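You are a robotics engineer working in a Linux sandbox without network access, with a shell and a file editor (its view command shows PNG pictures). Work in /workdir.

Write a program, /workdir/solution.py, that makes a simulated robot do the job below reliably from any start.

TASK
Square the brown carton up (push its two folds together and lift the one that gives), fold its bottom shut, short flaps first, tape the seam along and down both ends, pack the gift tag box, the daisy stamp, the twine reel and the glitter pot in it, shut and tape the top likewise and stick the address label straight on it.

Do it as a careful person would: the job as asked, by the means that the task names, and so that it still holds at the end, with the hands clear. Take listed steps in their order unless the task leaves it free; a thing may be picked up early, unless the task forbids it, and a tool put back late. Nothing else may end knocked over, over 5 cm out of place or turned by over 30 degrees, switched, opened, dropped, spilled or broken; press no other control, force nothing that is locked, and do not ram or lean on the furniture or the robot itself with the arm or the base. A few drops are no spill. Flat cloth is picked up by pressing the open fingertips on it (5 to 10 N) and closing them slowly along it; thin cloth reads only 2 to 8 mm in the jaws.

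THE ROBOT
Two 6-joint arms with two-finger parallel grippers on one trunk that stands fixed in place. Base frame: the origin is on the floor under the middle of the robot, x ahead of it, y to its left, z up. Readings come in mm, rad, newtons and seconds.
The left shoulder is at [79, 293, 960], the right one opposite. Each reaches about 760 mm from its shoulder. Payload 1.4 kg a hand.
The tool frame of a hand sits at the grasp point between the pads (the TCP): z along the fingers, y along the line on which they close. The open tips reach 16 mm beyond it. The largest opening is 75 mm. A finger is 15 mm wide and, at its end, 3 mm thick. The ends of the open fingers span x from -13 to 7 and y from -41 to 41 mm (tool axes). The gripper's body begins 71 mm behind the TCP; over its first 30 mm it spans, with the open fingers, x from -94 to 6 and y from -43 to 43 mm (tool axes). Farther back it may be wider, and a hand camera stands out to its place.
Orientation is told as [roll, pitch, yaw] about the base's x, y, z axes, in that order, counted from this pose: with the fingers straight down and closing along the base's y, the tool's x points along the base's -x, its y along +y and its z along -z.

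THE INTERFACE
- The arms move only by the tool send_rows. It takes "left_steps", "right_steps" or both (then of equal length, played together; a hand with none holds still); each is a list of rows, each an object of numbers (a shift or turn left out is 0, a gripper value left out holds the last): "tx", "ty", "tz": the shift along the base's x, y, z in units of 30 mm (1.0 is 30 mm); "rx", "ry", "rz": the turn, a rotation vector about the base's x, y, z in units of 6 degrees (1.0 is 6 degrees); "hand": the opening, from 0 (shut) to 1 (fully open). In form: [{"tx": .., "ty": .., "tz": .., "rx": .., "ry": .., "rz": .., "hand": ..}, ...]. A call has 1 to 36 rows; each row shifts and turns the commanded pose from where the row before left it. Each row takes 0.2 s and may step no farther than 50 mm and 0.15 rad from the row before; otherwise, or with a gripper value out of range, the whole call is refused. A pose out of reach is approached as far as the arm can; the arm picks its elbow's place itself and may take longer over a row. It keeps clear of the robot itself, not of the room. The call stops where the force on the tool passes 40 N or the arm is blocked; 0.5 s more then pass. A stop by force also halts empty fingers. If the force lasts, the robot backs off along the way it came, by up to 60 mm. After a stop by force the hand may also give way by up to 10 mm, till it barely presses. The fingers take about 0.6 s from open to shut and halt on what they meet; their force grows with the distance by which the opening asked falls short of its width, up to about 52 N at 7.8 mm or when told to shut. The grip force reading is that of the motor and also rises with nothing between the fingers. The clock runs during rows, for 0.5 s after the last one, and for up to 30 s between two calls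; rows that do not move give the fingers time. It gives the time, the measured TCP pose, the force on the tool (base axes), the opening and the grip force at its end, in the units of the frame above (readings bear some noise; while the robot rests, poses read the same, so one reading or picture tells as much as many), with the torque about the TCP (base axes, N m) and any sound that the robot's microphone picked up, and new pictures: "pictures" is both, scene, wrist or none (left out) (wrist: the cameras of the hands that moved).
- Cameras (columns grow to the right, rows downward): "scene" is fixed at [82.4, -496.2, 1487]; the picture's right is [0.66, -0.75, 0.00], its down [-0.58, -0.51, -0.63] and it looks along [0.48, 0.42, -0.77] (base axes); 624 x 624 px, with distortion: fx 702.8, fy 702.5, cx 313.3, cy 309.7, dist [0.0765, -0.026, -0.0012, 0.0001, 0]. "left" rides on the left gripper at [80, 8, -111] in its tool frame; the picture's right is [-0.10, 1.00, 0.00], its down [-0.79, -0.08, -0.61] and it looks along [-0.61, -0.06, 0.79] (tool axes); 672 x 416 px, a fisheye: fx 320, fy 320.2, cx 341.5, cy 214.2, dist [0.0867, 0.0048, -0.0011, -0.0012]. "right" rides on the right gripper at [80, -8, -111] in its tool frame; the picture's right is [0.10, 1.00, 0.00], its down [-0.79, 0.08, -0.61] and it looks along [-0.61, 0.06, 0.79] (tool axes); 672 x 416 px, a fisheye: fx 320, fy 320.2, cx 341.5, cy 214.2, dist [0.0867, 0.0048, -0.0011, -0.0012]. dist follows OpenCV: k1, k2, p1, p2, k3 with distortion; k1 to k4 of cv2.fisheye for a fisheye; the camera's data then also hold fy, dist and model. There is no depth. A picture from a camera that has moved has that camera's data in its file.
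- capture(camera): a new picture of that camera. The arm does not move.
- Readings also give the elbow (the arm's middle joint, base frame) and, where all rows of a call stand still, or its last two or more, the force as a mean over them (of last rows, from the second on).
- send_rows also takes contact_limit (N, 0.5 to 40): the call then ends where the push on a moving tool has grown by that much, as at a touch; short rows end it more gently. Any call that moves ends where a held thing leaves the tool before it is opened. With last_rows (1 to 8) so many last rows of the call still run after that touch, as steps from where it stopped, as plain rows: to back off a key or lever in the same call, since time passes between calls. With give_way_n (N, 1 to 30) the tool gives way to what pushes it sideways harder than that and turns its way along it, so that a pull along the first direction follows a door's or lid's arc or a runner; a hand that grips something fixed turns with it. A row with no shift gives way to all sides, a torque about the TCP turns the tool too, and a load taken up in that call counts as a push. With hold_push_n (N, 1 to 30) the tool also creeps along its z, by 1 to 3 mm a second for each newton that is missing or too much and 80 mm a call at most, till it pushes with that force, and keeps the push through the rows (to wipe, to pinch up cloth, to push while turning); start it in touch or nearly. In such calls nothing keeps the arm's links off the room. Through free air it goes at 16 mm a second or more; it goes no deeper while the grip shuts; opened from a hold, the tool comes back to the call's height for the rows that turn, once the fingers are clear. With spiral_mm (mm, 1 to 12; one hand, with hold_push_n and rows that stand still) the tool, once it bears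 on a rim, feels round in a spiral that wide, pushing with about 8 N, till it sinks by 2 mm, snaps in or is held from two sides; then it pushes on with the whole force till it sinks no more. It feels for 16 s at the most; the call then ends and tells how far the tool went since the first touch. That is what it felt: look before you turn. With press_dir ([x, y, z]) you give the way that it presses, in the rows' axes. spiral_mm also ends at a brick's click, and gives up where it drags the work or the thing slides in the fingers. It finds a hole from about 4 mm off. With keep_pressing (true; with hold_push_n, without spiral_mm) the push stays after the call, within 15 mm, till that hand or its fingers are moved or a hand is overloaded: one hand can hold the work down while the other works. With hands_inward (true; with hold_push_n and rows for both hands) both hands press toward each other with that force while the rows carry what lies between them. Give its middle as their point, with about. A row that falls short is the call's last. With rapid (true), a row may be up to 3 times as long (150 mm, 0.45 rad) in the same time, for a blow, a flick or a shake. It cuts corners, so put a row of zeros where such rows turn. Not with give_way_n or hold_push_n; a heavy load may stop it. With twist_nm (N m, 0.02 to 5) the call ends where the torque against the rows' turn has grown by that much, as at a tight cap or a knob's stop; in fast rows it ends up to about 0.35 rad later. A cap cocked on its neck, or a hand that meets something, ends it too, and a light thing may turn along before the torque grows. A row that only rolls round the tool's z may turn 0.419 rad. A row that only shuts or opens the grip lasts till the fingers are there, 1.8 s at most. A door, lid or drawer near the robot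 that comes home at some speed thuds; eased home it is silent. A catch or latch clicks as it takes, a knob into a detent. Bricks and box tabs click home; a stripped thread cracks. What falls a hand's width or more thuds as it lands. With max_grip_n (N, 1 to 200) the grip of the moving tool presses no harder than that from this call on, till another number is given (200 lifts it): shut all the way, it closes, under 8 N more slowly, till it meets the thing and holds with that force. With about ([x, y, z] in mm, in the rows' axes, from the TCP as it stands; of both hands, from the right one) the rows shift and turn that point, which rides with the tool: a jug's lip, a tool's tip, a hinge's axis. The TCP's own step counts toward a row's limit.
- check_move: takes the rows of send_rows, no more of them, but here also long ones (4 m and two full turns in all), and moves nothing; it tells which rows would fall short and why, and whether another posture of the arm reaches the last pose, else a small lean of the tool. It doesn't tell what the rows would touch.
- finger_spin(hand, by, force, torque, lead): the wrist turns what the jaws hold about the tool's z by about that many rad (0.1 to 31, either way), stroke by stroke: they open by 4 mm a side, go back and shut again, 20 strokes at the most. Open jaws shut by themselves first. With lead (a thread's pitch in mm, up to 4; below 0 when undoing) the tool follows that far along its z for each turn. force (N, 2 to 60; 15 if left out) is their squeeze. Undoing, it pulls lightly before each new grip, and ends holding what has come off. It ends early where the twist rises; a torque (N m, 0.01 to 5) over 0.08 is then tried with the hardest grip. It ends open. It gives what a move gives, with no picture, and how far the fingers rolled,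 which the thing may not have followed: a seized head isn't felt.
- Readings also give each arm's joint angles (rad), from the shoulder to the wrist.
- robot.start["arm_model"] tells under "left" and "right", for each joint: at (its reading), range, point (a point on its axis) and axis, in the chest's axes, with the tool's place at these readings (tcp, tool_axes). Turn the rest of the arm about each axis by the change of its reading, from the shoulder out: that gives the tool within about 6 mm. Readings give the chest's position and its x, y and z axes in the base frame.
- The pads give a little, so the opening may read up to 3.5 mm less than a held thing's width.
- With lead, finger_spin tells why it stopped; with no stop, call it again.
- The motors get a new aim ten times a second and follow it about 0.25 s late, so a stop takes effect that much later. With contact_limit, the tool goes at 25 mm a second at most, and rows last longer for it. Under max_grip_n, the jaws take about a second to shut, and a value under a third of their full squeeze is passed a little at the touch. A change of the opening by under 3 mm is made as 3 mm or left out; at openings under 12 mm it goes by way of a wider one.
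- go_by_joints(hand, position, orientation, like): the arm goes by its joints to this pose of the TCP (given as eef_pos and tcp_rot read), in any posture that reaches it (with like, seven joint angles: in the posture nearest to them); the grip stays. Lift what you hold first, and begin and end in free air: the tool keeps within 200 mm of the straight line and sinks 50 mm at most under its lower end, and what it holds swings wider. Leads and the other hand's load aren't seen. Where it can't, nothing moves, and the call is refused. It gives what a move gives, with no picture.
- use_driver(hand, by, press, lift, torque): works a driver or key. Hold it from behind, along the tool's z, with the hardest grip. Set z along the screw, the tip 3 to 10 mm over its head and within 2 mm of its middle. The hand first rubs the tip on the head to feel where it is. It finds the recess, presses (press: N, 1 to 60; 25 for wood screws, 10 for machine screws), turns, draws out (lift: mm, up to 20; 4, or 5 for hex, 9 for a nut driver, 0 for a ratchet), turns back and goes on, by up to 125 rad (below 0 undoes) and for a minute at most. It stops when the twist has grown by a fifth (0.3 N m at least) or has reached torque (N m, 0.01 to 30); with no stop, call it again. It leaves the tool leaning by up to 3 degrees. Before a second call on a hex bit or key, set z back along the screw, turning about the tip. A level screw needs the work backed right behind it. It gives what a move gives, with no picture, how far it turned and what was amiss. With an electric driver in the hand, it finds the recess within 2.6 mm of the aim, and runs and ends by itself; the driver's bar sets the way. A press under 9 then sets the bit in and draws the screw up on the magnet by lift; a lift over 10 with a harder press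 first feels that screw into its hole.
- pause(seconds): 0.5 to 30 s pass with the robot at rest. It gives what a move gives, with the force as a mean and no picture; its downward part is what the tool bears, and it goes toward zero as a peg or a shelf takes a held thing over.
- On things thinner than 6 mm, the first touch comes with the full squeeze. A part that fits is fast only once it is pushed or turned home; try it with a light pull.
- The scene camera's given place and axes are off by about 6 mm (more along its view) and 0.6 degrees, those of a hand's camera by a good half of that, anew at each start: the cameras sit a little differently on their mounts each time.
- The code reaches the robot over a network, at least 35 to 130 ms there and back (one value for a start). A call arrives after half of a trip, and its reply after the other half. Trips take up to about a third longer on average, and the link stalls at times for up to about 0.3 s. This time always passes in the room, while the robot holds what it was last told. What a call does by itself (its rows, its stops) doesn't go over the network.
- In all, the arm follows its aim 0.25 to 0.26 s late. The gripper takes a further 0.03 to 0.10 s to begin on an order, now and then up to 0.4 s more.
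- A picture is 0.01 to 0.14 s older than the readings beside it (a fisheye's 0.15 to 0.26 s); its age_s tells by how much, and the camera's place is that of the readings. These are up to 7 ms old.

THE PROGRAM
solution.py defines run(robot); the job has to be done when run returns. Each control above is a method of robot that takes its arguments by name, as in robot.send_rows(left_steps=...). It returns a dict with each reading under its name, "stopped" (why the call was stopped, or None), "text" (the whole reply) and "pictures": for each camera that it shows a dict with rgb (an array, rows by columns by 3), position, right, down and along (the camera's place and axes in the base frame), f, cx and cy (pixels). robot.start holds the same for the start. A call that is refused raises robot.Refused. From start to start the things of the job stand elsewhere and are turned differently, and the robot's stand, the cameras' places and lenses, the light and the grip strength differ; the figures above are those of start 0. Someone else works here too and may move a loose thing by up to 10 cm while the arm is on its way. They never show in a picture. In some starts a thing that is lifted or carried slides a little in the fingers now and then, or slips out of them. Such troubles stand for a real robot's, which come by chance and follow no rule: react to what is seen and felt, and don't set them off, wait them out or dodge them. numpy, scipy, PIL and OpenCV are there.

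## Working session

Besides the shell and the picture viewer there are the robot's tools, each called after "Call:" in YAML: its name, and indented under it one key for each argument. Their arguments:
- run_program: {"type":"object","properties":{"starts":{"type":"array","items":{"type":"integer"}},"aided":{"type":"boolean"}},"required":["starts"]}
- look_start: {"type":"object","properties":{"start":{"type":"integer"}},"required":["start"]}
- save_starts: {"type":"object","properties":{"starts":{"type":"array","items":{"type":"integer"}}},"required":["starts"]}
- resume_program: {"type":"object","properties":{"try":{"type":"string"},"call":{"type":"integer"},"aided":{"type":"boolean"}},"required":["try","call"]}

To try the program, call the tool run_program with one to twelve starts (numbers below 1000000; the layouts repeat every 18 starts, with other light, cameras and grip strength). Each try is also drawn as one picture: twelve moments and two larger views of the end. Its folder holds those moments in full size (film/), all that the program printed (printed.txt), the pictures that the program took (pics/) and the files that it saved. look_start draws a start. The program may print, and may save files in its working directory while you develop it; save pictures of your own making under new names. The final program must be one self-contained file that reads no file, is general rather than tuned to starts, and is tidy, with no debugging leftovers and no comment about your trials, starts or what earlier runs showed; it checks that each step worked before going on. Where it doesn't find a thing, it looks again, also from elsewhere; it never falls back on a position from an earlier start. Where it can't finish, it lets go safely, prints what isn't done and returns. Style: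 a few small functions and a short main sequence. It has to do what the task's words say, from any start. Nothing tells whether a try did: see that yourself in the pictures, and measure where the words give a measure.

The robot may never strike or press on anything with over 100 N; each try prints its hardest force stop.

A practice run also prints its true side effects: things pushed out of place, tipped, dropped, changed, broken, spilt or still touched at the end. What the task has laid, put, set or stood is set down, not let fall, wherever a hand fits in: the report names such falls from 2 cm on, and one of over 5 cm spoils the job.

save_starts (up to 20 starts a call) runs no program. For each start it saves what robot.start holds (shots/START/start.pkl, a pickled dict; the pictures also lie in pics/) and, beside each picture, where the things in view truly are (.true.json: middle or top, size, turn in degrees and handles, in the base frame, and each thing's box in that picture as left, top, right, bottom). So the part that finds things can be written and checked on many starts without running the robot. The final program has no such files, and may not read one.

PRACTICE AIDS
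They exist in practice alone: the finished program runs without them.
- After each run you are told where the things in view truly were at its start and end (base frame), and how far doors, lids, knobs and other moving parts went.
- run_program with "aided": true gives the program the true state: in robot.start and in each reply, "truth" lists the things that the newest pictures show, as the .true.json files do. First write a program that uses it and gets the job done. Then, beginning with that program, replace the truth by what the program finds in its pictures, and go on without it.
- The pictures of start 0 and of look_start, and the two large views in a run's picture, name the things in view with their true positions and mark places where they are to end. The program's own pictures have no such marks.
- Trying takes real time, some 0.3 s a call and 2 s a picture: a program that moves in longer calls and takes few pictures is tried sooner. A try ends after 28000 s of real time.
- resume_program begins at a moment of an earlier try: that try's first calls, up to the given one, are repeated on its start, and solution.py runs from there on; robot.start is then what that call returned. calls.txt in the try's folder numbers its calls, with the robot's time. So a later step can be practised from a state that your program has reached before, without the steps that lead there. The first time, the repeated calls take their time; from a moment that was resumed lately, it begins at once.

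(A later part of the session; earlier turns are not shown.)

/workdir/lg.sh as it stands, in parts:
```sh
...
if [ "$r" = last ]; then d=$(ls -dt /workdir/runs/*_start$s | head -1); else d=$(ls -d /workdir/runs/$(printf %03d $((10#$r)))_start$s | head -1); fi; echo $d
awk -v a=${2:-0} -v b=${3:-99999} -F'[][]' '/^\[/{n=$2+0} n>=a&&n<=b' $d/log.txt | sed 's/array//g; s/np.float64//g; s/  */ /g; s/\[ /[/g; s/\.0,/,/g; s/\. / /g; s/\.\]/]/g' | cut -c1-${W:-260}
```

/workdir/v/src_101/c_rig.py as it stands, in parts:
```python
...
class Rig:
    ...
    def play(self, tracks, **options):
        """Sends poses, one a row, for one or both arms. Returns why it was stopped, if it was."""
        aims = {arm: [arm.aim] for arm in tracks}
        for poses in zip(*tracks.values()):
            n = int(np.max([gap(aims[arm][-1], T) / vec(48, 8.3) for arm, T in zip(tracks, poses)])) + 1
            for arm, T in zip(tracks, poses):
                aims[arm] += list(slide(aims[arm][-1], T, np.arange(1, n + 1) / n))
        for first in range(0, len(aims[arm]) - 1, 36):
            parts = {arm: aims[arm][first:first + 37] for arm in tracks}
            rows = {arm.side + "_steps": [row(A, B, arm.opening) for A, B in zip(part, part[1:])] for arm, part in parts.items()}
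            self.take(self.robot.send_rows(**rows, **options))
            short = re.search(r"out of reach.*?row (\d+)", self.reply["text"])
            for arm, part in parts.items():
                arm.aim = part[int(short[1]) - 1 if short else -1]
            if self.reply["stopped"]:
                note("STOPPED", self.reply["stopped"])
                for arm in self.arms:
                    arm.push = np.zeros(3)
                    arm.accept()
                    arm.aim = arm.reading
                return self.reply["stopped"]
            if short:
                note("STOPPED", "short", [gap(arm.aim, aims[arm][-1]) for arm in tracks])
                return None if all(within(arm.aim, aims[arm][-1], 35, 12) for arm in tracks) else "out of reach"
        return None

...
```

View /workdir/v/a.png

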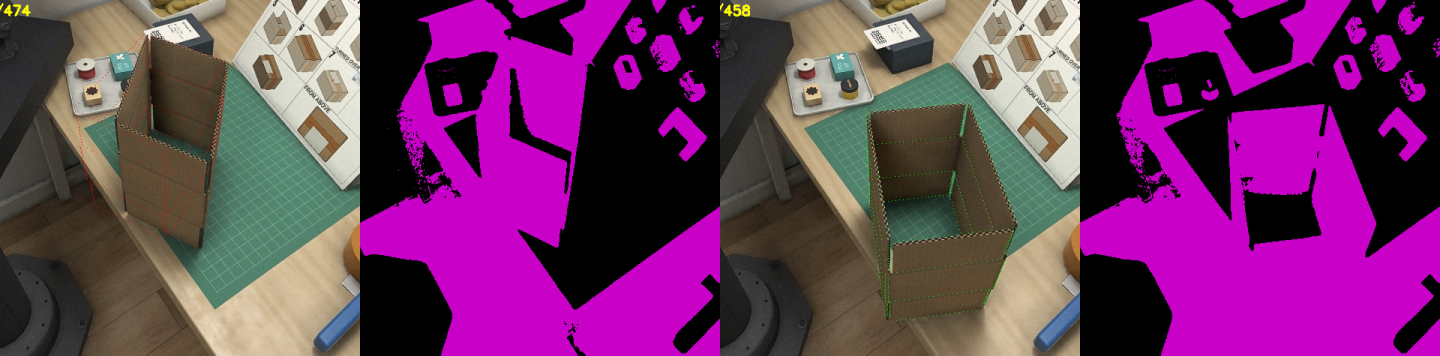

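```bash
cd /workdir; for s in 33 18 26; do echo $s; awk '/===== tape the bottom/{p=1} p&&/ (wall|corner|along)$/{print} p&&/ r \[|roller/{print} /along$/{if(p)exit}' runs/101_start$s/log.txt | sed 's/[a-z][a-z]-\?[0-9]\+ //g' | cut -c1-170 | tail -16; done
```

```text
33
[401]     [ 403. -195.  868.] -41.0 90 r [2.  1.1 3.1] [-5.9  3.9  0.5] l [-1.3 -0.1  1.2] [ 5.3 -4.6  0. ]
[402]     [ 403. -195.  866.] -41.0 90 r [-2.4  0.9 -1.5] [-0.5 -0.5  0.7] l [-0.7  1.2  0.9] [0. 0. 0.]
[402]     [ 403. -195.  866.] -41.0 90 roller [   0.9 -122.9   40.5] th 264 F [-0.6 -0.7 -7.3]  rip rip rip
[403]     [ 403. -195.  866.] -41.0 90 wall
[415]     [ 402. -193.  866.] -41.0 90 r [-1.9 -0.  -0.9] [0. 0. 0.]
[417]     [ 402. -193.  866.] -41.0 90 r [ 0.2 -0.4  0.9] [-0.5 -0.5 -0. ]
[420]     [ 402. -193.  866.] -41.0 90 r [-4.2  6.3  1. ] [-0.7  0.8 -2.6]
[423]     [ 402. -193.  866.] -41.0 90 r [-7.4 10.4  0.7] [-1.4  2.  -8.6]
[423]     [ 402. -193.  866.] -41.0 90 roller [  -2.9 -107.4   63.3] th 254 F [ 4.9 -3.7  2.1]  rip rip rip rip
[424]     [ 402. -193.  866.] -41.0 90 corner
[429]     [ 298. -125.  859.] -47.0 82 r [66.8  4.1 67.6] [-0.2  0.1 -8. ]
[432]     [ 250. -126.  828.] -50.0 67 r [59.6 19.6 67.8] [-0.3  0.4 -7.6]
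[435]     [ 255. -118.  831.] -46.0 68 r [35.4 36.2 55.6] [-0.5  1.1 -7.6]
[438]     [264. -99. 838.] -32.0 75 r [13.4 38.3 37.8] [-1.1  1.5 -8.4]
[438]     [264. -99. 838.] -32.0 75 roller [-37.6  64.6  26.2] th 231 F [ 3.3 -4.4 -1.2]  rip rip rip rip snap
[439]     [264. -99. 838.] -32.0 75 along
18
[330]     [ 399. -178.  873.] -39.0 90 r [ 1.6 -0.6  1. ] [-5.1  4.9  0.4] l [-1.1 -0.1 -1. ] [ 5.3 -4.6  0. ]
[331]     [ 398. -177.  866.] -39.0 90 r [-1.3  2.2  2.7] [0.3 0.3 0.4] l [-0.9  1.3 -0.8] [0. 0. 0.]
[331]     [ 398. -177.  866.] -39.0 90 roller [  -0.9 -122.9   36.3] th 264 F [-3.4 -0.3 -6.3]  rip rip rip
[332]     [ 398. -177.  866.] -39.0 90 wall
[344]     [ 397. -179.  866.] -38.0 90 r [ 0.5 -0.6  3.1] [0. 0. 0.]
[345]     [ 397. -179.  866.] -38.0 90 r [-1.3 -0.1 -1.7] [-0.2 -0.2  0.4]
[346]     [ 397. -179.  866.] -38.0 90 r [-1.5  2.1  1.9] [-0.3 -0.3 -2.7]
[349]     [ 397. -179.  866.] -38.0 90 r [-1.6  2.9  0.6] [ -0.7   0.6 -10.2]
[349]     [ 397. -179.  866.] -38.0 90 roller [ -1.3 -98.1  63.4] th 255 F [ 3.3 -0.2  5.9]  rip rip rip rip
[350]     [ 397. -179.  866.] -38.0 90 corner
[353]     [ 397. -179.  866.] -38.0 90 r [0.  3.7 0.7] [-0.3  0.3 -9.3]
[354]     [ 397. -179.  866.] -38.0 90 r [1.5 2.3 0.2] [-0.1  0.7 -8.4]
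[355]     [ 397. -179.  866.] -38.0 90 r [ 1.7  1.4 -0.8] [ 0.3  1.  -8.3]
[356]     [ 397. -179.  866.] -38.0 90 r [-0.3  2.5 -0.7] [ 0.9  1.5 -9.6]
[356]     [ 397. -179.  866.] -38.0 90 roller [-1.8 78.2 64.7] th 232 F [ 1.8 -1.9  5.7]  rip rip rip, rip rip rip, rip
[357]     [ 397. -179.  866.] -38.0 90 along
26
[344]     [ 403. -190.  869.] -44.0 90 r [0.4 2.1 0.9] [-5.5  5.   1.2] l [-1.2 -1.1  0.6] [ 5.  -4.9  0. ]
[345]     [ 403. -190.  866.] -44.0 90 r [0.5 0.8 1.1] [-0.3  0.5  1.1] l [-0.8  0.3  0.3] [0. 0. 0.]
[345]     [ 403. -190.  866.] -44.0 90 roller [  -0.9 -120.7   37.9] th 264 F [-3.4 -1.4 -7.5]  rip rip
[346]     [ 403. -190.  866.] -44.0 90 wall
[358]     [ 403. -190.  866.] -44.0 90 r [1.3 0.  3.1] [-0.   0.1  0.3]
[360]     [ 403. -190.  866.] -44.0 90 r [-0.5 -0.6 -0.5] [-0.3 -0.1  0.5]
[363]     [ 403. -190.  866.] -44.0 90 r [-2.6  2.   1.2] [-1.2  0.2 -1.8]
[366]     [ 403. -190.  866.] -44.0 90 r [-1.8  1.6 -1.8] [-1.8  0.5 -8.7]
[366]     [ 403. -190.  866.] -44.0 90 roller [  0.1 -97.4  65.8] th 255 F [ 3.3 -0.3  6.4]  rip rip rip
[367]     [ 403. -190.  866.] -44.0 90 corner
[372]     [ 403. -190.  866.] -44.0 90 r [-4.   4.1 -2. ] [-0.3  1.  -8.9]
[373]     [ 403. -190.  866.] -44.0 90 r [ 1.1 -2.4 -1.2] [-0.3  1.1 -8.1]
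[374]     [ 402. -190.  866.] -44.0 90 r [-0.6 -1.1 -2.9] [-0.2  1.  -8.2]
[377]     [ 402. -190.  866.] -44.0 90 r [-3.  -0.3 -3.4] [-0.4  1.1 -9.1]
[377]     [ 402. -190.  866.] -44.0 90 roller [ 2.2 78.1 67.4] th 232 F [ 2.5 -2.1  5.2]  rip rip rip, rip rip rip, rip
[378]     [ 402. -190.  866.] -44.0 90 along
```

```bash
cd /workdir; for s in 30 33; do grep -B7 -A1 "STOPPED.*open_up" runs/101_start$s/log.txt | grep -v "fit\|approach" | cut -c1-190; done; python3 - <<'E'
import re,glob,numpy as np
for s in (18,21,26,35):
    out=[]
    for l in open(f'/workdir/runs/101_start{s}/log.txt'):
        for m in re.finditer(r' [lr] \[([^\]]*)\] \[',l):
            v=np.array(m[1].split(),float); out.append((np.linalg.norm(v).round(),l.split()[0],m[0][1]))
    print(s,sorted(out)[-8:])
E
```

```text
[91] plan right 94.5 3.5 erect/open_up/plan_opening
[91] plan left 91.6 0.2 erect/open_up/plan_opening
[91] strength 27.0 29.0 1.748108756440061e-18 -0.1736481776669303
[91] plan right 0 2.0 erect/open_up
[101]     [406. -17. 742.] -96.0 0  open [-8.3 26.  23.5] [ -1.6 -12.3  -2.7] 369.2
[102] STOPPED stopped in row 4 (left hand): the force on the tool passed its limit at 41 N (the readings are from after the stop); the commanded pose is now the measured one erect/open_up/ad
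[102] TROUBLE a hand was stopped: stopped in row 4 (left hand): the force on the tool passed its limit at 41 N (the readings are from after the stop); the commanded pose is now the measured 
[95] rehearsed trial [0] 0.2
[95] plan right 93.1 4.5 erect/open_up/plan_opening
[95] plan left 97.7 0.2 erect/open_up/plan_opening
[95] strength 21.0 23.0 -0.28016649959323553 -0.3090169943749474
[95] plan right 0 0.5 erect/open_up
[105] STOPPED stopped in row 4 (left hand): the force on the tool passed its limit at 40 N (the readings are from after the stop); the commanded pose is now the measured one erect/open_up/ad
[105] TROUBLE a hand was stopped: stopped in row 4 (left hand): the force on the tool passed its limit at 40 N (the readings are from after the stop); the commanded pose is now the measured 
--
[113] rehearsed trial [0] 0.2
[113] plan right 97.7 5.4 erect/open_up/plan_opening
[113] plan left 99.9 0.2 erect/open_up/plan_opening
[113] strength 23.0 25.0 -0.2801664995932354 -0.3090169943749474
[113] plan right 0 0.9 erect/open_up
[123] STOPPED stopped in row 5 (left hand): the force on the tool passed its limit at 40 N (the readings are from after the stop); the commanded pose is now the measured one erect/open_up/ad
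[123] TROUBLE a hand was stopped: stopped in row 5 (left hand): the force on the tool passed its limit at 40 N (the readings are from after the stop); the commanded pose is now the measured 
18 [(np.float64(10.0), '[818]', 'r'), (np.float64(11.0), '[815]', 'r'), (np.float64(12.0), '[367]', 'r'), (np.float64(12.0), '[815]', 'l'), (np.float64(13.0), '[903]', 'r'), (np.float64(16.0), '[150]', 'l'), (np.float64(19.0), '[292]', 'l'), (np.float64(22.0), '[153]', 'l')]
21 [(np.float64(11.0), '[731]', 'l'), (np.float64(12.0), '[197]', 'l'), (np.float64(13.0), '[200]', 'l'), (np.float64(14.0), '[840]', 'r'), (np.float64(16.0), '[840]', 'l'), (np.float64(18.0), '[191]', 'l'), (np.float64(19.0), '[194]', 'l'), (np.float64(22.0), '[332]', 'l')]
26 [(np.float64(11.0), '[748]', 'r'), (np.float64(11.0), '[838]', 'r'), (np.float64(12.0), '[677]', 'r'), (np.float64(12.0), '[745]', 'r'), (np.float64(17.0), '[172]', 'l'), (np.float64(17.0), '[181]', 'l'), (np.float64(22.0), '[175]', 'l'), (np.float64(32.0), '[178]', 'l')]
35 [(np.float64(10.0), '[856]', 'l'), (np.float64(11.0), '[654]', 'l'), (np.float64(12.0), '[162]', 'l'), (np.float64(14.0), '[168]', 'l'), (np.float64(14.0), '[650]', 'l'), (np.float64(15.0), '[762]', 'l'), (np.float64(19.0), '[165]', 'l'), (np.float64(19.0), '[310]', 'l')]
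```

```bash
cd /workdir; for r in "30 97 102" "33 101 105" "33 119 123" "33 137 143" "18 75 82" "35 75 84"; do set -- $r; echo == $1; awk -v a=$2 -v b=$3 '$1>=a&&$1<=b' runs/101_start$1/trace.txt | sed 's/send_rows//; s/stopped=None//; s/erect\/open_up\///; s/_steps//g' | cut -c1-230; done
```

```text
== 30
97 t=160.8  [('left', 1), ('right', 1)] move  L [410.1, 93.5, 759.6] F[-4.8, 3.7, 4.6] w0.0 R [368.5, -292.7, 751.1] F[-1.6, -0.6, 2.3] w0.0 
98 t=161.5  [('left', 1), ('right', 1)] move  L [410.3, 93.5, 759.4] F[-6.9, 4.2, 6.5] w0.0 R [368.9, -292.7, 751.2] F[1.4, -0.4, -1.1] w0.0 
99 t=162.3  [('left', 1), ('right', 1)] move  L [410.2, 93.4, 759.2] F[0.0, 3.0, 9.0] w0.0 R [372.2, -292.5, 754.3] F[4.5, -0.4, -2.6] w0.0 
100 t=163.5  [('left', 3)] erect/open_up  L [409.4, 93.7, 757.3] F[-1.6, 9.6, 21.2] w0.0 
101 t=165.4  [('left', 6), ('right', 6)] advance  L [408.0, 88.5, 758.9] F[-8.3, 26.0, 23.5] w0.0 R [373.7, -269.4, 757.0] F[-1.6, -12.3, -2.7] w0.0 
102 t=166.8  [('left', 18), ('right', 18)] advance stopped=stopped in row 4 (left hand): the force on the tool passed its limit at 41 N (the readings are from after the stop); the commanded pose is now the measured one L [408.7, 9
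== 33
101 t=161.5  [('left', 1), ('right', 1)] move  L [400.3, -26.4, 765.2] F[-0.6, 0.4, 1.2] w0.0 R [413.3, -414.5, 758.9] F[1.5, 0.4, 4.4] w0.0 
102 t=162.3  [('left', 1), ('right', 1)] move  L [400.3, -23.6, 764.7] F[1.4, -0.3, -1.2] w0.0 R [413.8, -413.9, 758.8] F[-0.9, -0.5, 5.4] w0.0 
103 t=163.1  [('left', 1), ('right', 1)] move  L [396.7, -24.1, 763.2] F[0.8, -1.3, -1.7] w0.0 R [413.6, -414.4, 758.8] F[2.1, 0.1, 6.7] w0.0 
104 t=164.3  [('left', 3)] erect/open_up  L [395.6, -24.0, 759.5] F[-4.9, 5.6, 11.8] w0.0 
105 t=165.7  [('left', 6), ('right', 6)] advance stopped=stopped in row 4 (left hand): the force on the tool passed its limit at 40 N (the readings are from after the stop); the commanded pose is now the measured one L [395.9, -33
== 33
119 t=201.6  [('left', 1), ('right', 1)] move  L [413.1, -22.7, 764.7] F[1.0, 1.3, 0.8] w0.0 R [403.0, -410.2, 758.9] F[0.9, 0.6, 4.9] w0.0 stops so far: 1, the hardest at 40 N
120 t=202.4  [('left', 1), ('right', 1)] move  L [411.4, -20.5, 763.2] F[5.0, -2.8, -3.4] w0.0 R [403.0, -410.2, 758.6] F[-0.8, -0.6, 6.0] w0.0 stops so far: 1, the hardest at 40 N
121 t=203.2  [('left', 1), ('right', 1)] move  L [409.6, -22.2, 764.7] F[0.2, 0.1, -2.5] w0.0 R [403.0, -410.2, 758.7] F[1.8, -0.4, 6.3] w0.0 stops so far: 1, the hardest at 40 N
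122 t=204.5  [('left', 3)] erect/open_up  L [409.3, -20.9, 759.1] F[-5.3, 7.3, 12.3] w0.0 stops so far: 1, the hardest at 40 N
123 t=206.1  [('left', 6), ('right', 6)] advance stopped=stopped in row 5 (left hand): the force on the tool passed its limit at 40 N (the readings are from after the stop); the commanded pose is now the measured one L [408.9, -33
== 33
137 t=238.4  [('left', 3)] erect/open_up  L [417.7, -16.0, 758.8] F[-4.8, 5.2, 12.3] w0.0 stops so far: 2, the hardest at 40 N
138 t=240.2  [('left', 6), ('right', 6)] advance  L [417.3, -22.7, 761.5] F[-3.8, 21.2, 11.2] w0.0 R [398.6, -387.7, 759.7] F[-1.4, -14.3, -0.4] w0.0 stops so far: 2, the hardest at 40 N
139 t=244.5  [('left', 18), ('right', 18)] advance  L [417.0, -26.5, 763.2] F[-0.4, 27.6, 11.0] w0.0 R [399.0, -384.5, 765.2] F[-0.4, -22.8, -1.0] w0.0 stops so far: 2, the hardest at 40 N
140 t=249.2  [('left', 20), ('right', 20)] advance  L [417.2, -27.0, 763.0] F[4.7, 23.3, 10.1] w0.0 R [399.2, -371.9, 818.2] F[-1.4, -19.4, 4.9] w0.0 stops so far: 2, the hardest at 40 N
141 t=253.3  [('left', 17), ('right', 17)] advance  L [414.1, -32.7, 765.8] F[5.1, 6.1, -3.1] w0.0 R [406.1, -351.5, 865.9] F[-0.5, -6.6, 0.6] w0.0 stops so far: 2, the hardest at 40 N
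142 t=256.8  [('left', 14), ('right', 14)] advance  L [409.1, -79.6, 781.1] F[1.2, 1.0, -0.2] w0.0 R [408.3, -286.1, 900.8] F[-5.7, -2.2, -1.6] w0.0 stops so far: 2, the hardest at 40 N
143 t=260.7  [('left', 16), ('right', 16)] advance  L [408.1, -79.9, 781.6] F[-1.7, 2.0, 1.1] w0.0 R [395.1, -476.8, 816.9] F[-1.3, 1.9, 0.9] w0.0 stops so far: 2, the hardest at 40 N
== 18
75 t=108.8  [('left', 1), ('right', 1)] move  L [525.4, 20.2, 753.9] F[1.9, -1.2, -0.9] w0.0 R [424.5, -360.1, 757.1] F[6.3, -0.4, -3.4] w0.0 
76 t=110.0  [('left', 3)] erect/open_up  L [524.1, 21.3, 751.3] F[-3.6, 3.5, 9.7] w0.0 
77 t=112.0  [('left', 6), ('right', 6)] advance  L [521.4, 14.5, 753.5] F[2.1, 16.4, 7.5] w0.0 R [426.6, -335.6, 759.3] F[-0.5, -12.5, -1.8] w0.0 
78 t=116.1  [('left', 17), ('right', 17)] advance  L [520.0, 10.1, 754.7] F[10.0, 22.2, 8.8] w0.0 R [427.8, -332.7, 766.9] F[-5.8, -20.1, -1.4] w0.0 
79 t=120.8  [('left', 20), ('right', 20)] advance  L [520.1, 9.7, 754.3] F[-2.8, 24.9, 9.4] w0.0 R [433.5, -321.4, 818.9] F[-6.0, -18.5, 3.4] w0.0 
80 t=124.9  [('left', 17), ('right', 17)] advance  L [519.3, 7.4, 756.3] F[7.0, 5.8, -3.0] w0.0 R [440.1, -300.6, 866.2] F[-2.6, -5.9, 2.8] w0.0 
81 t=128.3  [('left', 14), ('right', 14)] advance  L [504.7, -43.3, 771.8] F[1.5, 2.0, 0.5] w0.0 R [457.1, -245.0, 901.9] F[-5.6, -2.5, -0.7] w0.0 
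82 t=132.2  [('left', 16), ('right', 16)] advance  L [504.9, -44.2, 771.1] F[1.4, 0.0, 0.4] w0.0 R [404.1, -423.0, 817.1] F[3.5, -0.9, 0.6] w0.0 
== 35
75 t=107.7  [('left', 1), ('right', 1)] move  L [425.3, -10.6, 751.3] F[3.5, -1.7, -2.3] w0.0 R [423.1, -401.0, 758.5] F[2.7, -1.6, 2.1] w0.0 
76 t=108.9  [('left', 3)] erect/open_up  L [423.9, -9.9, 748.8] F[-3.1, 4.7, 11.7] w0.0 
77 t=110.8  [('left', 6), ('right', 6)] advance  L [422.9, -18.2, 751.0] F[-4.4, 21.8, 11.6] w0.0 R [421.4, -386.9, 758.2] F[0.8, -15.9, -0.3] w0.0 
78 t=114.8  [('left', 17), ('right', 17)] advance  L [422.6, -20.3, 752.2] F[-3.2, 26.8, 10.1] w0.0 R [420.1, -383.5, 759.3] F[2.4, -24.2, -0.9] w0.0 
79 t=119.5  [('left', 20), ('right', 20)] advance  L [422.8, -20.2, 751.9] F[-3.8, 27.5, 11.7] w0.0 R [416.3, -370.8, 813.0] F[-1.3, -21.2, 4.9] w0.0 
80 t=123.5  [('left', 17), ('right', 17)] advance  L [420.7, -23.1, 752.8] F[-2.1, 11.3, -2.3] w0.0 R [419.2, -345.3, 864.2] F[-4.5, -8.0, 1.4] w0.0 
81 t=126.9  [('left', 14), ('right', 14)] advance  L [422.8, -79.7, 768.5] F[-0.7, 1.7, 1.4] w0.0 R [414.6, -279.7, 897.4] F[-4.6, -3.0, -0.1] w0.0 
82 t=130.8  [('left', 16), ('right', 16)] advance  L [423.3, -79.4, 767.5] F[1.3, -0.1, 0.1] w0.0 R [413.1, -468.5, 813.5] F[-2.7, 0.8, 0.8] w0.0 
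83 t=131.7  [('left', 2), ('right', 2)] move  L [426.2, -54.5, 808.0] F[4.4, -3.2, -2.2] w0.0 R [411.6, -491.0, 848.3] F[-1.1, 1.3, -2.8] w0.0 
84 t=131.7 capture [('camera', 'scene')] erect/locate/look   
```

```bash
cd /workdir; awk '$1==105||$1==123' runs/101_start33/trace.txt | sed 's/.*measured one//' | cut -c1-400; awk '$1==102' runs/101_start30/trace.txt | sed 's/.*measured one//' | cut -c1-400; grep -c "STOPPED.*force on the tool" runs/10[01]_start*/log.txt | grep -v ":0"; grep -h "STOPPED.*force on the tool" runs/10[01]_start*/log.txt | sed 's/(the readings.*measured one//' | cut -c1-200
```

```text
runs/100_start1/log.txt:1
runs/100_start2/log.txt:1
runs/101_start30/log.txt:1
runs/101_start33/log.txt:2
[99] STOPPED stopped in row 7 (left hand): the force on the tool passed its limit at 40 N  erect/open_up/advance
[260] STOPPED stopped in row 2 (right hand): the force on the tool passed its limit at 40 N  fold_longs/ready_gun/swing_gun/set_free/grip
[102] STOPPED stopped in row 4 (left hand): the force on the tool passed its limit at 41 N  erect/open_up/advance
[105] STOPPED stopped in row 4 (left hand): the force on the tool passed its limit at 40 N  erect/open_up/advance
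[123] STOPPED stopped in row 5 (left hand): the force on the tool passed its limit at 40 N  erect/open_up/advance
```

```bash
cd /workdir; awk '$1==105||$1==123' runs/101_start33/trace.txt | cut -c270-520; awk '$1==102' runs/101_start30/trace.txt | cut -c270-520; awk '$1==99' runs/100_start1/trace.txt | cut -c270-520;awk '$1==260' runs/100_start2/trace.txt | cut -c270-520; awk '$1>=255&&$1<260' runs/100_start2/trace.txt | cut -c1-220
```

```text
766.0] F[-0.2, 0.3, 0.2] w0.0 R [415.0, -412.0, 759.9] F[-1.4, -0.5, 0.3] w0.0 stops so far: 1, the hardest at 40 N | stopped in row 4 (left hand): the force on the tool passed its limit at 40 N (the readings are from after the stop); the commanded po
766.3] F[-0.8, 1.4, 0.8] w0.0 R [405.5, -409.1, 759.9] F[-0.5, -1.1, 1.0] w0.0 stops so far: 2, the hardest at 40 N | stopped in row 5 (left hand): the force on the tool passed its limit at 40 N (the readings are from after the stop); the commanded po
 762.8] F[-0.6, 1.7, 3.4] w0.0 R [373.8, -276.5, 760.8] F[-0.7, -0.5, -0.2] w0.0 stops so far: 1, the hardest at 41 N | stopped in row 4 (left hand): the force on the tool passed its limit at 41 N (the readings are from after the stop); the commanded 
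 766.2] F[0.6, 1.0, 0.3] w0.0 R [371.6, -323.2, 781.2] F[0.9, -0.3, 0.2] w0.0 stops so far: 1, the hardest at 40 N | stopped in row 7 (left hand): the force on the tool passed its limit at 40 N (the readings are from after the stop); the commanded pos
ured one R [378.4, -500.2, 759.9] F[-0.5, 0.5, 1.0] w59.6 stops so far: 1, the hardest at 40 N | stopped in row 2 (right hand): the force on the tool passed its limit at 40 N (the readings are from after the stop); the commanded pose is now the measur
255 t=526.6 send_rows [('right_steps', 9), ('max_grip_n', 200)] fold_longs/ready_gun/swing_gun stopped=None R [396.5, -500.1, 777.4] F[-1.4, 0.8, 0.3] w21.8 
256 t=527.4 send_rows [('right_steps', 1)] fold_longs/ready_gun/swing_gun/move stopped=None R [396.6, -499.7, 777.0] F[-0.2, 1.3, -0.7] w21.8 
257 t=528.4 send_rows [('right_steps', 2)] fold_longs/ready_gun/swing_gun/move stopped=None R [396.7, -496.8, 774.9] F[-3.4, 1.9, 1.2] w21.8 
258 t=529.4 send_rows [('right_steps', 2)] fold_longs/ready_gun/swing_gun/move stopped=None R [395.2, -497.9, 773.7] F[-1.6, 2.6, 2.3] w21.8 
259 t=530.2 send_rows [('right_steps', 1)] fold_longs/ready_gun/swing_gun/set_free stopped=None R [392.5, -498.6, 769.6] F[-2.5, 2.4, 6.1] w21.8 
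```

```bash
cd /workdir; cat dev/ed.py; cat dev/dry.py dev/d1.py dev/ck.py bg.sh dev/bg.sh 2>/dev/null
```

```text
def sub(f,a,b,n=1):
    f='/workdir/src/'+f if '/' not in f else f
    s=open(f).read(); assert s.count(a)==n,(f,a,s.count(a)); open(f,'w').write(s.replace(a,b))
def fn(f,name,new):
    "replace a top-level function or a method"
    import re
    f='/workdir/src/'+f; s=open(f).read()
    m=re.search(r'^( *)def %s\(.*?(?=\n+^\1(?:def |class |@)|\n+^[^\s]|\n*\Z)'%name,s,re.S|re.M); assert m,name
    open(f,'w').write(s[:m.start()]+new.strip('\n')+s[m.end():])
"""Kinematic rehearsal of the job's steps in all layouts."""
from common import *
import time,traceback
g=load();globals().update({k:v for k,v in g.items() if k[:2]!='__'})
LAY=pickle.load(open('/workdir/dev/layouts.pkl','rb'))
def true_layout(s):
    d=dict(LAY[s]);t=truth(s)
    mat=d['mat']
    off=vec(-10,-2,0)
    def P(n,z,dy=90):
        return flat_pose(*(vec(*t[n]['centre'])+off)[:2],heading(mat)+wrap(t[n]['yaw']+dy-heading(mat),180),z)
    if 'address label' in t: d['label']=P('address label',815)
    else: d['label']=mat@pose((80,310,75))
    if 'picking tray' in t: d['tray']=P('picking tray',740)
    else: d['tray']=mat@pose((-100,320,0))
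    return d
LOG=[];VERB=[False]
class Dry(Rehearsal):
    def adopt(s,arm,merit,mark,path):
        if s.top: LOG.append('%s%.0f'%(arm.side[0],mark)+'!'*int(mark<0))
        if VERB[0]: print('     ','' if s.top else '   (trial)',sys._getframe(1).f_code.co_name,sys._getframe(2).f_code.co_name,arm.side,'%.1f %.1f'%(merit,mark))
        return path if s.top else Rehearsal.adopt(s,arm,merit,mark,path)
    def expect(s,fact,words):
        if not fact and 'no place' in words: raise Trouble(words)
    def travel(s,arm,goal,things=(),**k):
        try: Rehearsal.travel(s,arm,goal,things)
        except Trouble:
            if VERB[0]: print('      NOWAY',arm.side,sys._getframe(1).f_code.co_name,sys._getframe(2).f_code.co_name)
            if not s.top: raise
            LOG.append('NOWAY'+arm.side[0]+'!');arm.goal=goal
def trial(rig,least):
    t=Dry(rig,least);t.top=False;return t
def note(*a):
    if a[0]=='rehearsed': LOG.append('<%s:%s>'%(a[2][0] if a[2] else '',a[3]))
    if a[0]=='strength' and sys._getframe(1).f_locals['rig'].top: LOG.append('S%d/%d,%.2f,%.2f'%a[1:])
g['note']=note;g['Rehearsal']=trial
for n in ('snap','brief','gunlog','located','noted'): g[n]=lambda *a,**k:None
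def setup(s):
    d=true_layout(s)
    rig=Dry.__new__(Dry);rig.robot=None;rig.top=True;rig.worst=99;rig.least=-2.5
    rig.left,rig.right=rig.arms=Arm('left'),Arm('right');rig.mat=mat=d['mat'];rig.scene_camera=pose(start(s)['pictures']['scene']['position']);rig.or_else=[];rig.packed={};rig.sounds=''
    for a in rig.arms: a.goal=a.aim=a.reading=pose((270,-a.sign*300,1010),turn(Y,-15)@DOWN);a.q=a.wanted=a.joints(a.goal)[0];a.width=40;a.force=np.zeros(3)
    rig.places={"table":mat,"room":mat,"trunk":np.eye(4),"leaflet":d['leaflet']@pose(-10*X,turn(Y,42)),"gun":d['gun'],"feeder":d['label'],"label":d['label'],"tray":d['tray']}
    rig.places.update({n:d['tray']@pose((x,y,4),turn(Z,90)) for n,(x,y) in zip(GOODS,((42,38),(-42,-42),(-42,42),(42,-47)))})
    rig.homes={};rig.carton=lying(flat_pose(*d['flat'][:2,3],heading(d['flat'])),FLAT)
    rig.rest(*rig.arms)
    return rig
Arm.accept=lambda s:None
def fmt(T): return '(%.0f,%.0f,%.0f)'%(T[0,3],T[1,3],heading(T))
def main(job):
    ss=[int(x) for x in sys.argv[1].split(',')] if len(sys.argv)>1 and sys.argv[1]!='all' else range(18)
    VERB[0]=len(sys.argv)>2 and sys.argv[2]=='v'
    def one(s):
        LOG.clear();rig=setup(s);t=time.time()
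        try: job(rig,s)
        except Trouble as e: LOG.append('TROUBLE '+str(e))
        print(s,' '.join(LOG),'cpu%.0f'%(time.time()-t),flush=True)
    ss=list(ss)
    if len(ss)>1 and os.fork()==0:
        for s in ss[1::2]: one(s)
        os._exit(0)
    for s in (ss[::2] if len(ss)>1 else ss): one(s)
    if len(ss)>1: os.wait()
from dry import *
def job(rig,s):
    first,last=int(os.environ.get('FROM',2)),int(os.environ.get('TO',99))
    if first>2: vars(rig).update(pickle.load(open(f'/tmp/dry_{s}_{first}.pkl','rb')))
    for k,(words,fn) in enumerate(STEPS):
        if first<=k<=last:
            pickle.dump(vars(rig),open(f'/tmp/dry_{s}_{k}.pkl','wb'))
            LOG.append(f'|{k}{fn.__name__}');t=time.time()
            if VERB[0]: print('  ',words)
            fn(rig)
            LOG.append(fmt(inv(rig.mat)@rig.places['gun'] if 'gun' in fn.__name__ else rig.carton.T)*(k in(4,6,7,9,10,11,12))+('t%.0f'%(time.time()-t))*(time.time()-t>20))
    pickle.dump(vars(rig),open(f'/tmp/dry_{s}_{last+1}.pkl','wb'))
main(job)
from dry import *
def from_ck(run,k):
    n,real=pickle.load(open(rundir(run)+f'/ck_{k}.pkl','rb'))
    rig=Dry.__new__(Dry);vars(rig).update(vars(real));rig.robot=None;rig.top=True;rig.worst=99
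    return rig
if __name__=='__main__':
    rig=from_ck(sys.argv[1],sys.argv[2]);VERB[0]=len(sys.argv)>4
    print('carton',fmt(rig.carton.T),'gun',fmt(rig.places['gun']),'leaflet',fmt(inv(rig.mat)@rig.places['leaflet']))
    try:
        for words,f in STEPS[int(sys.argv[2]):int(sys.argv[3])+1]: LOG.append('|'+f.__name__);f(rig)
    except Trouble as e: print(e)
    print(' '.join(LOG))
#!/bin/bash
# bg.sh out layouts... : dry runs one after another
out=$1; shift; : > $out
for s in "$@"; do FROM=${FROM:-2} OMP_NUM_THREADS=1 nice -n 15 python3 d1.py $s >> $out 2>&1; done
```

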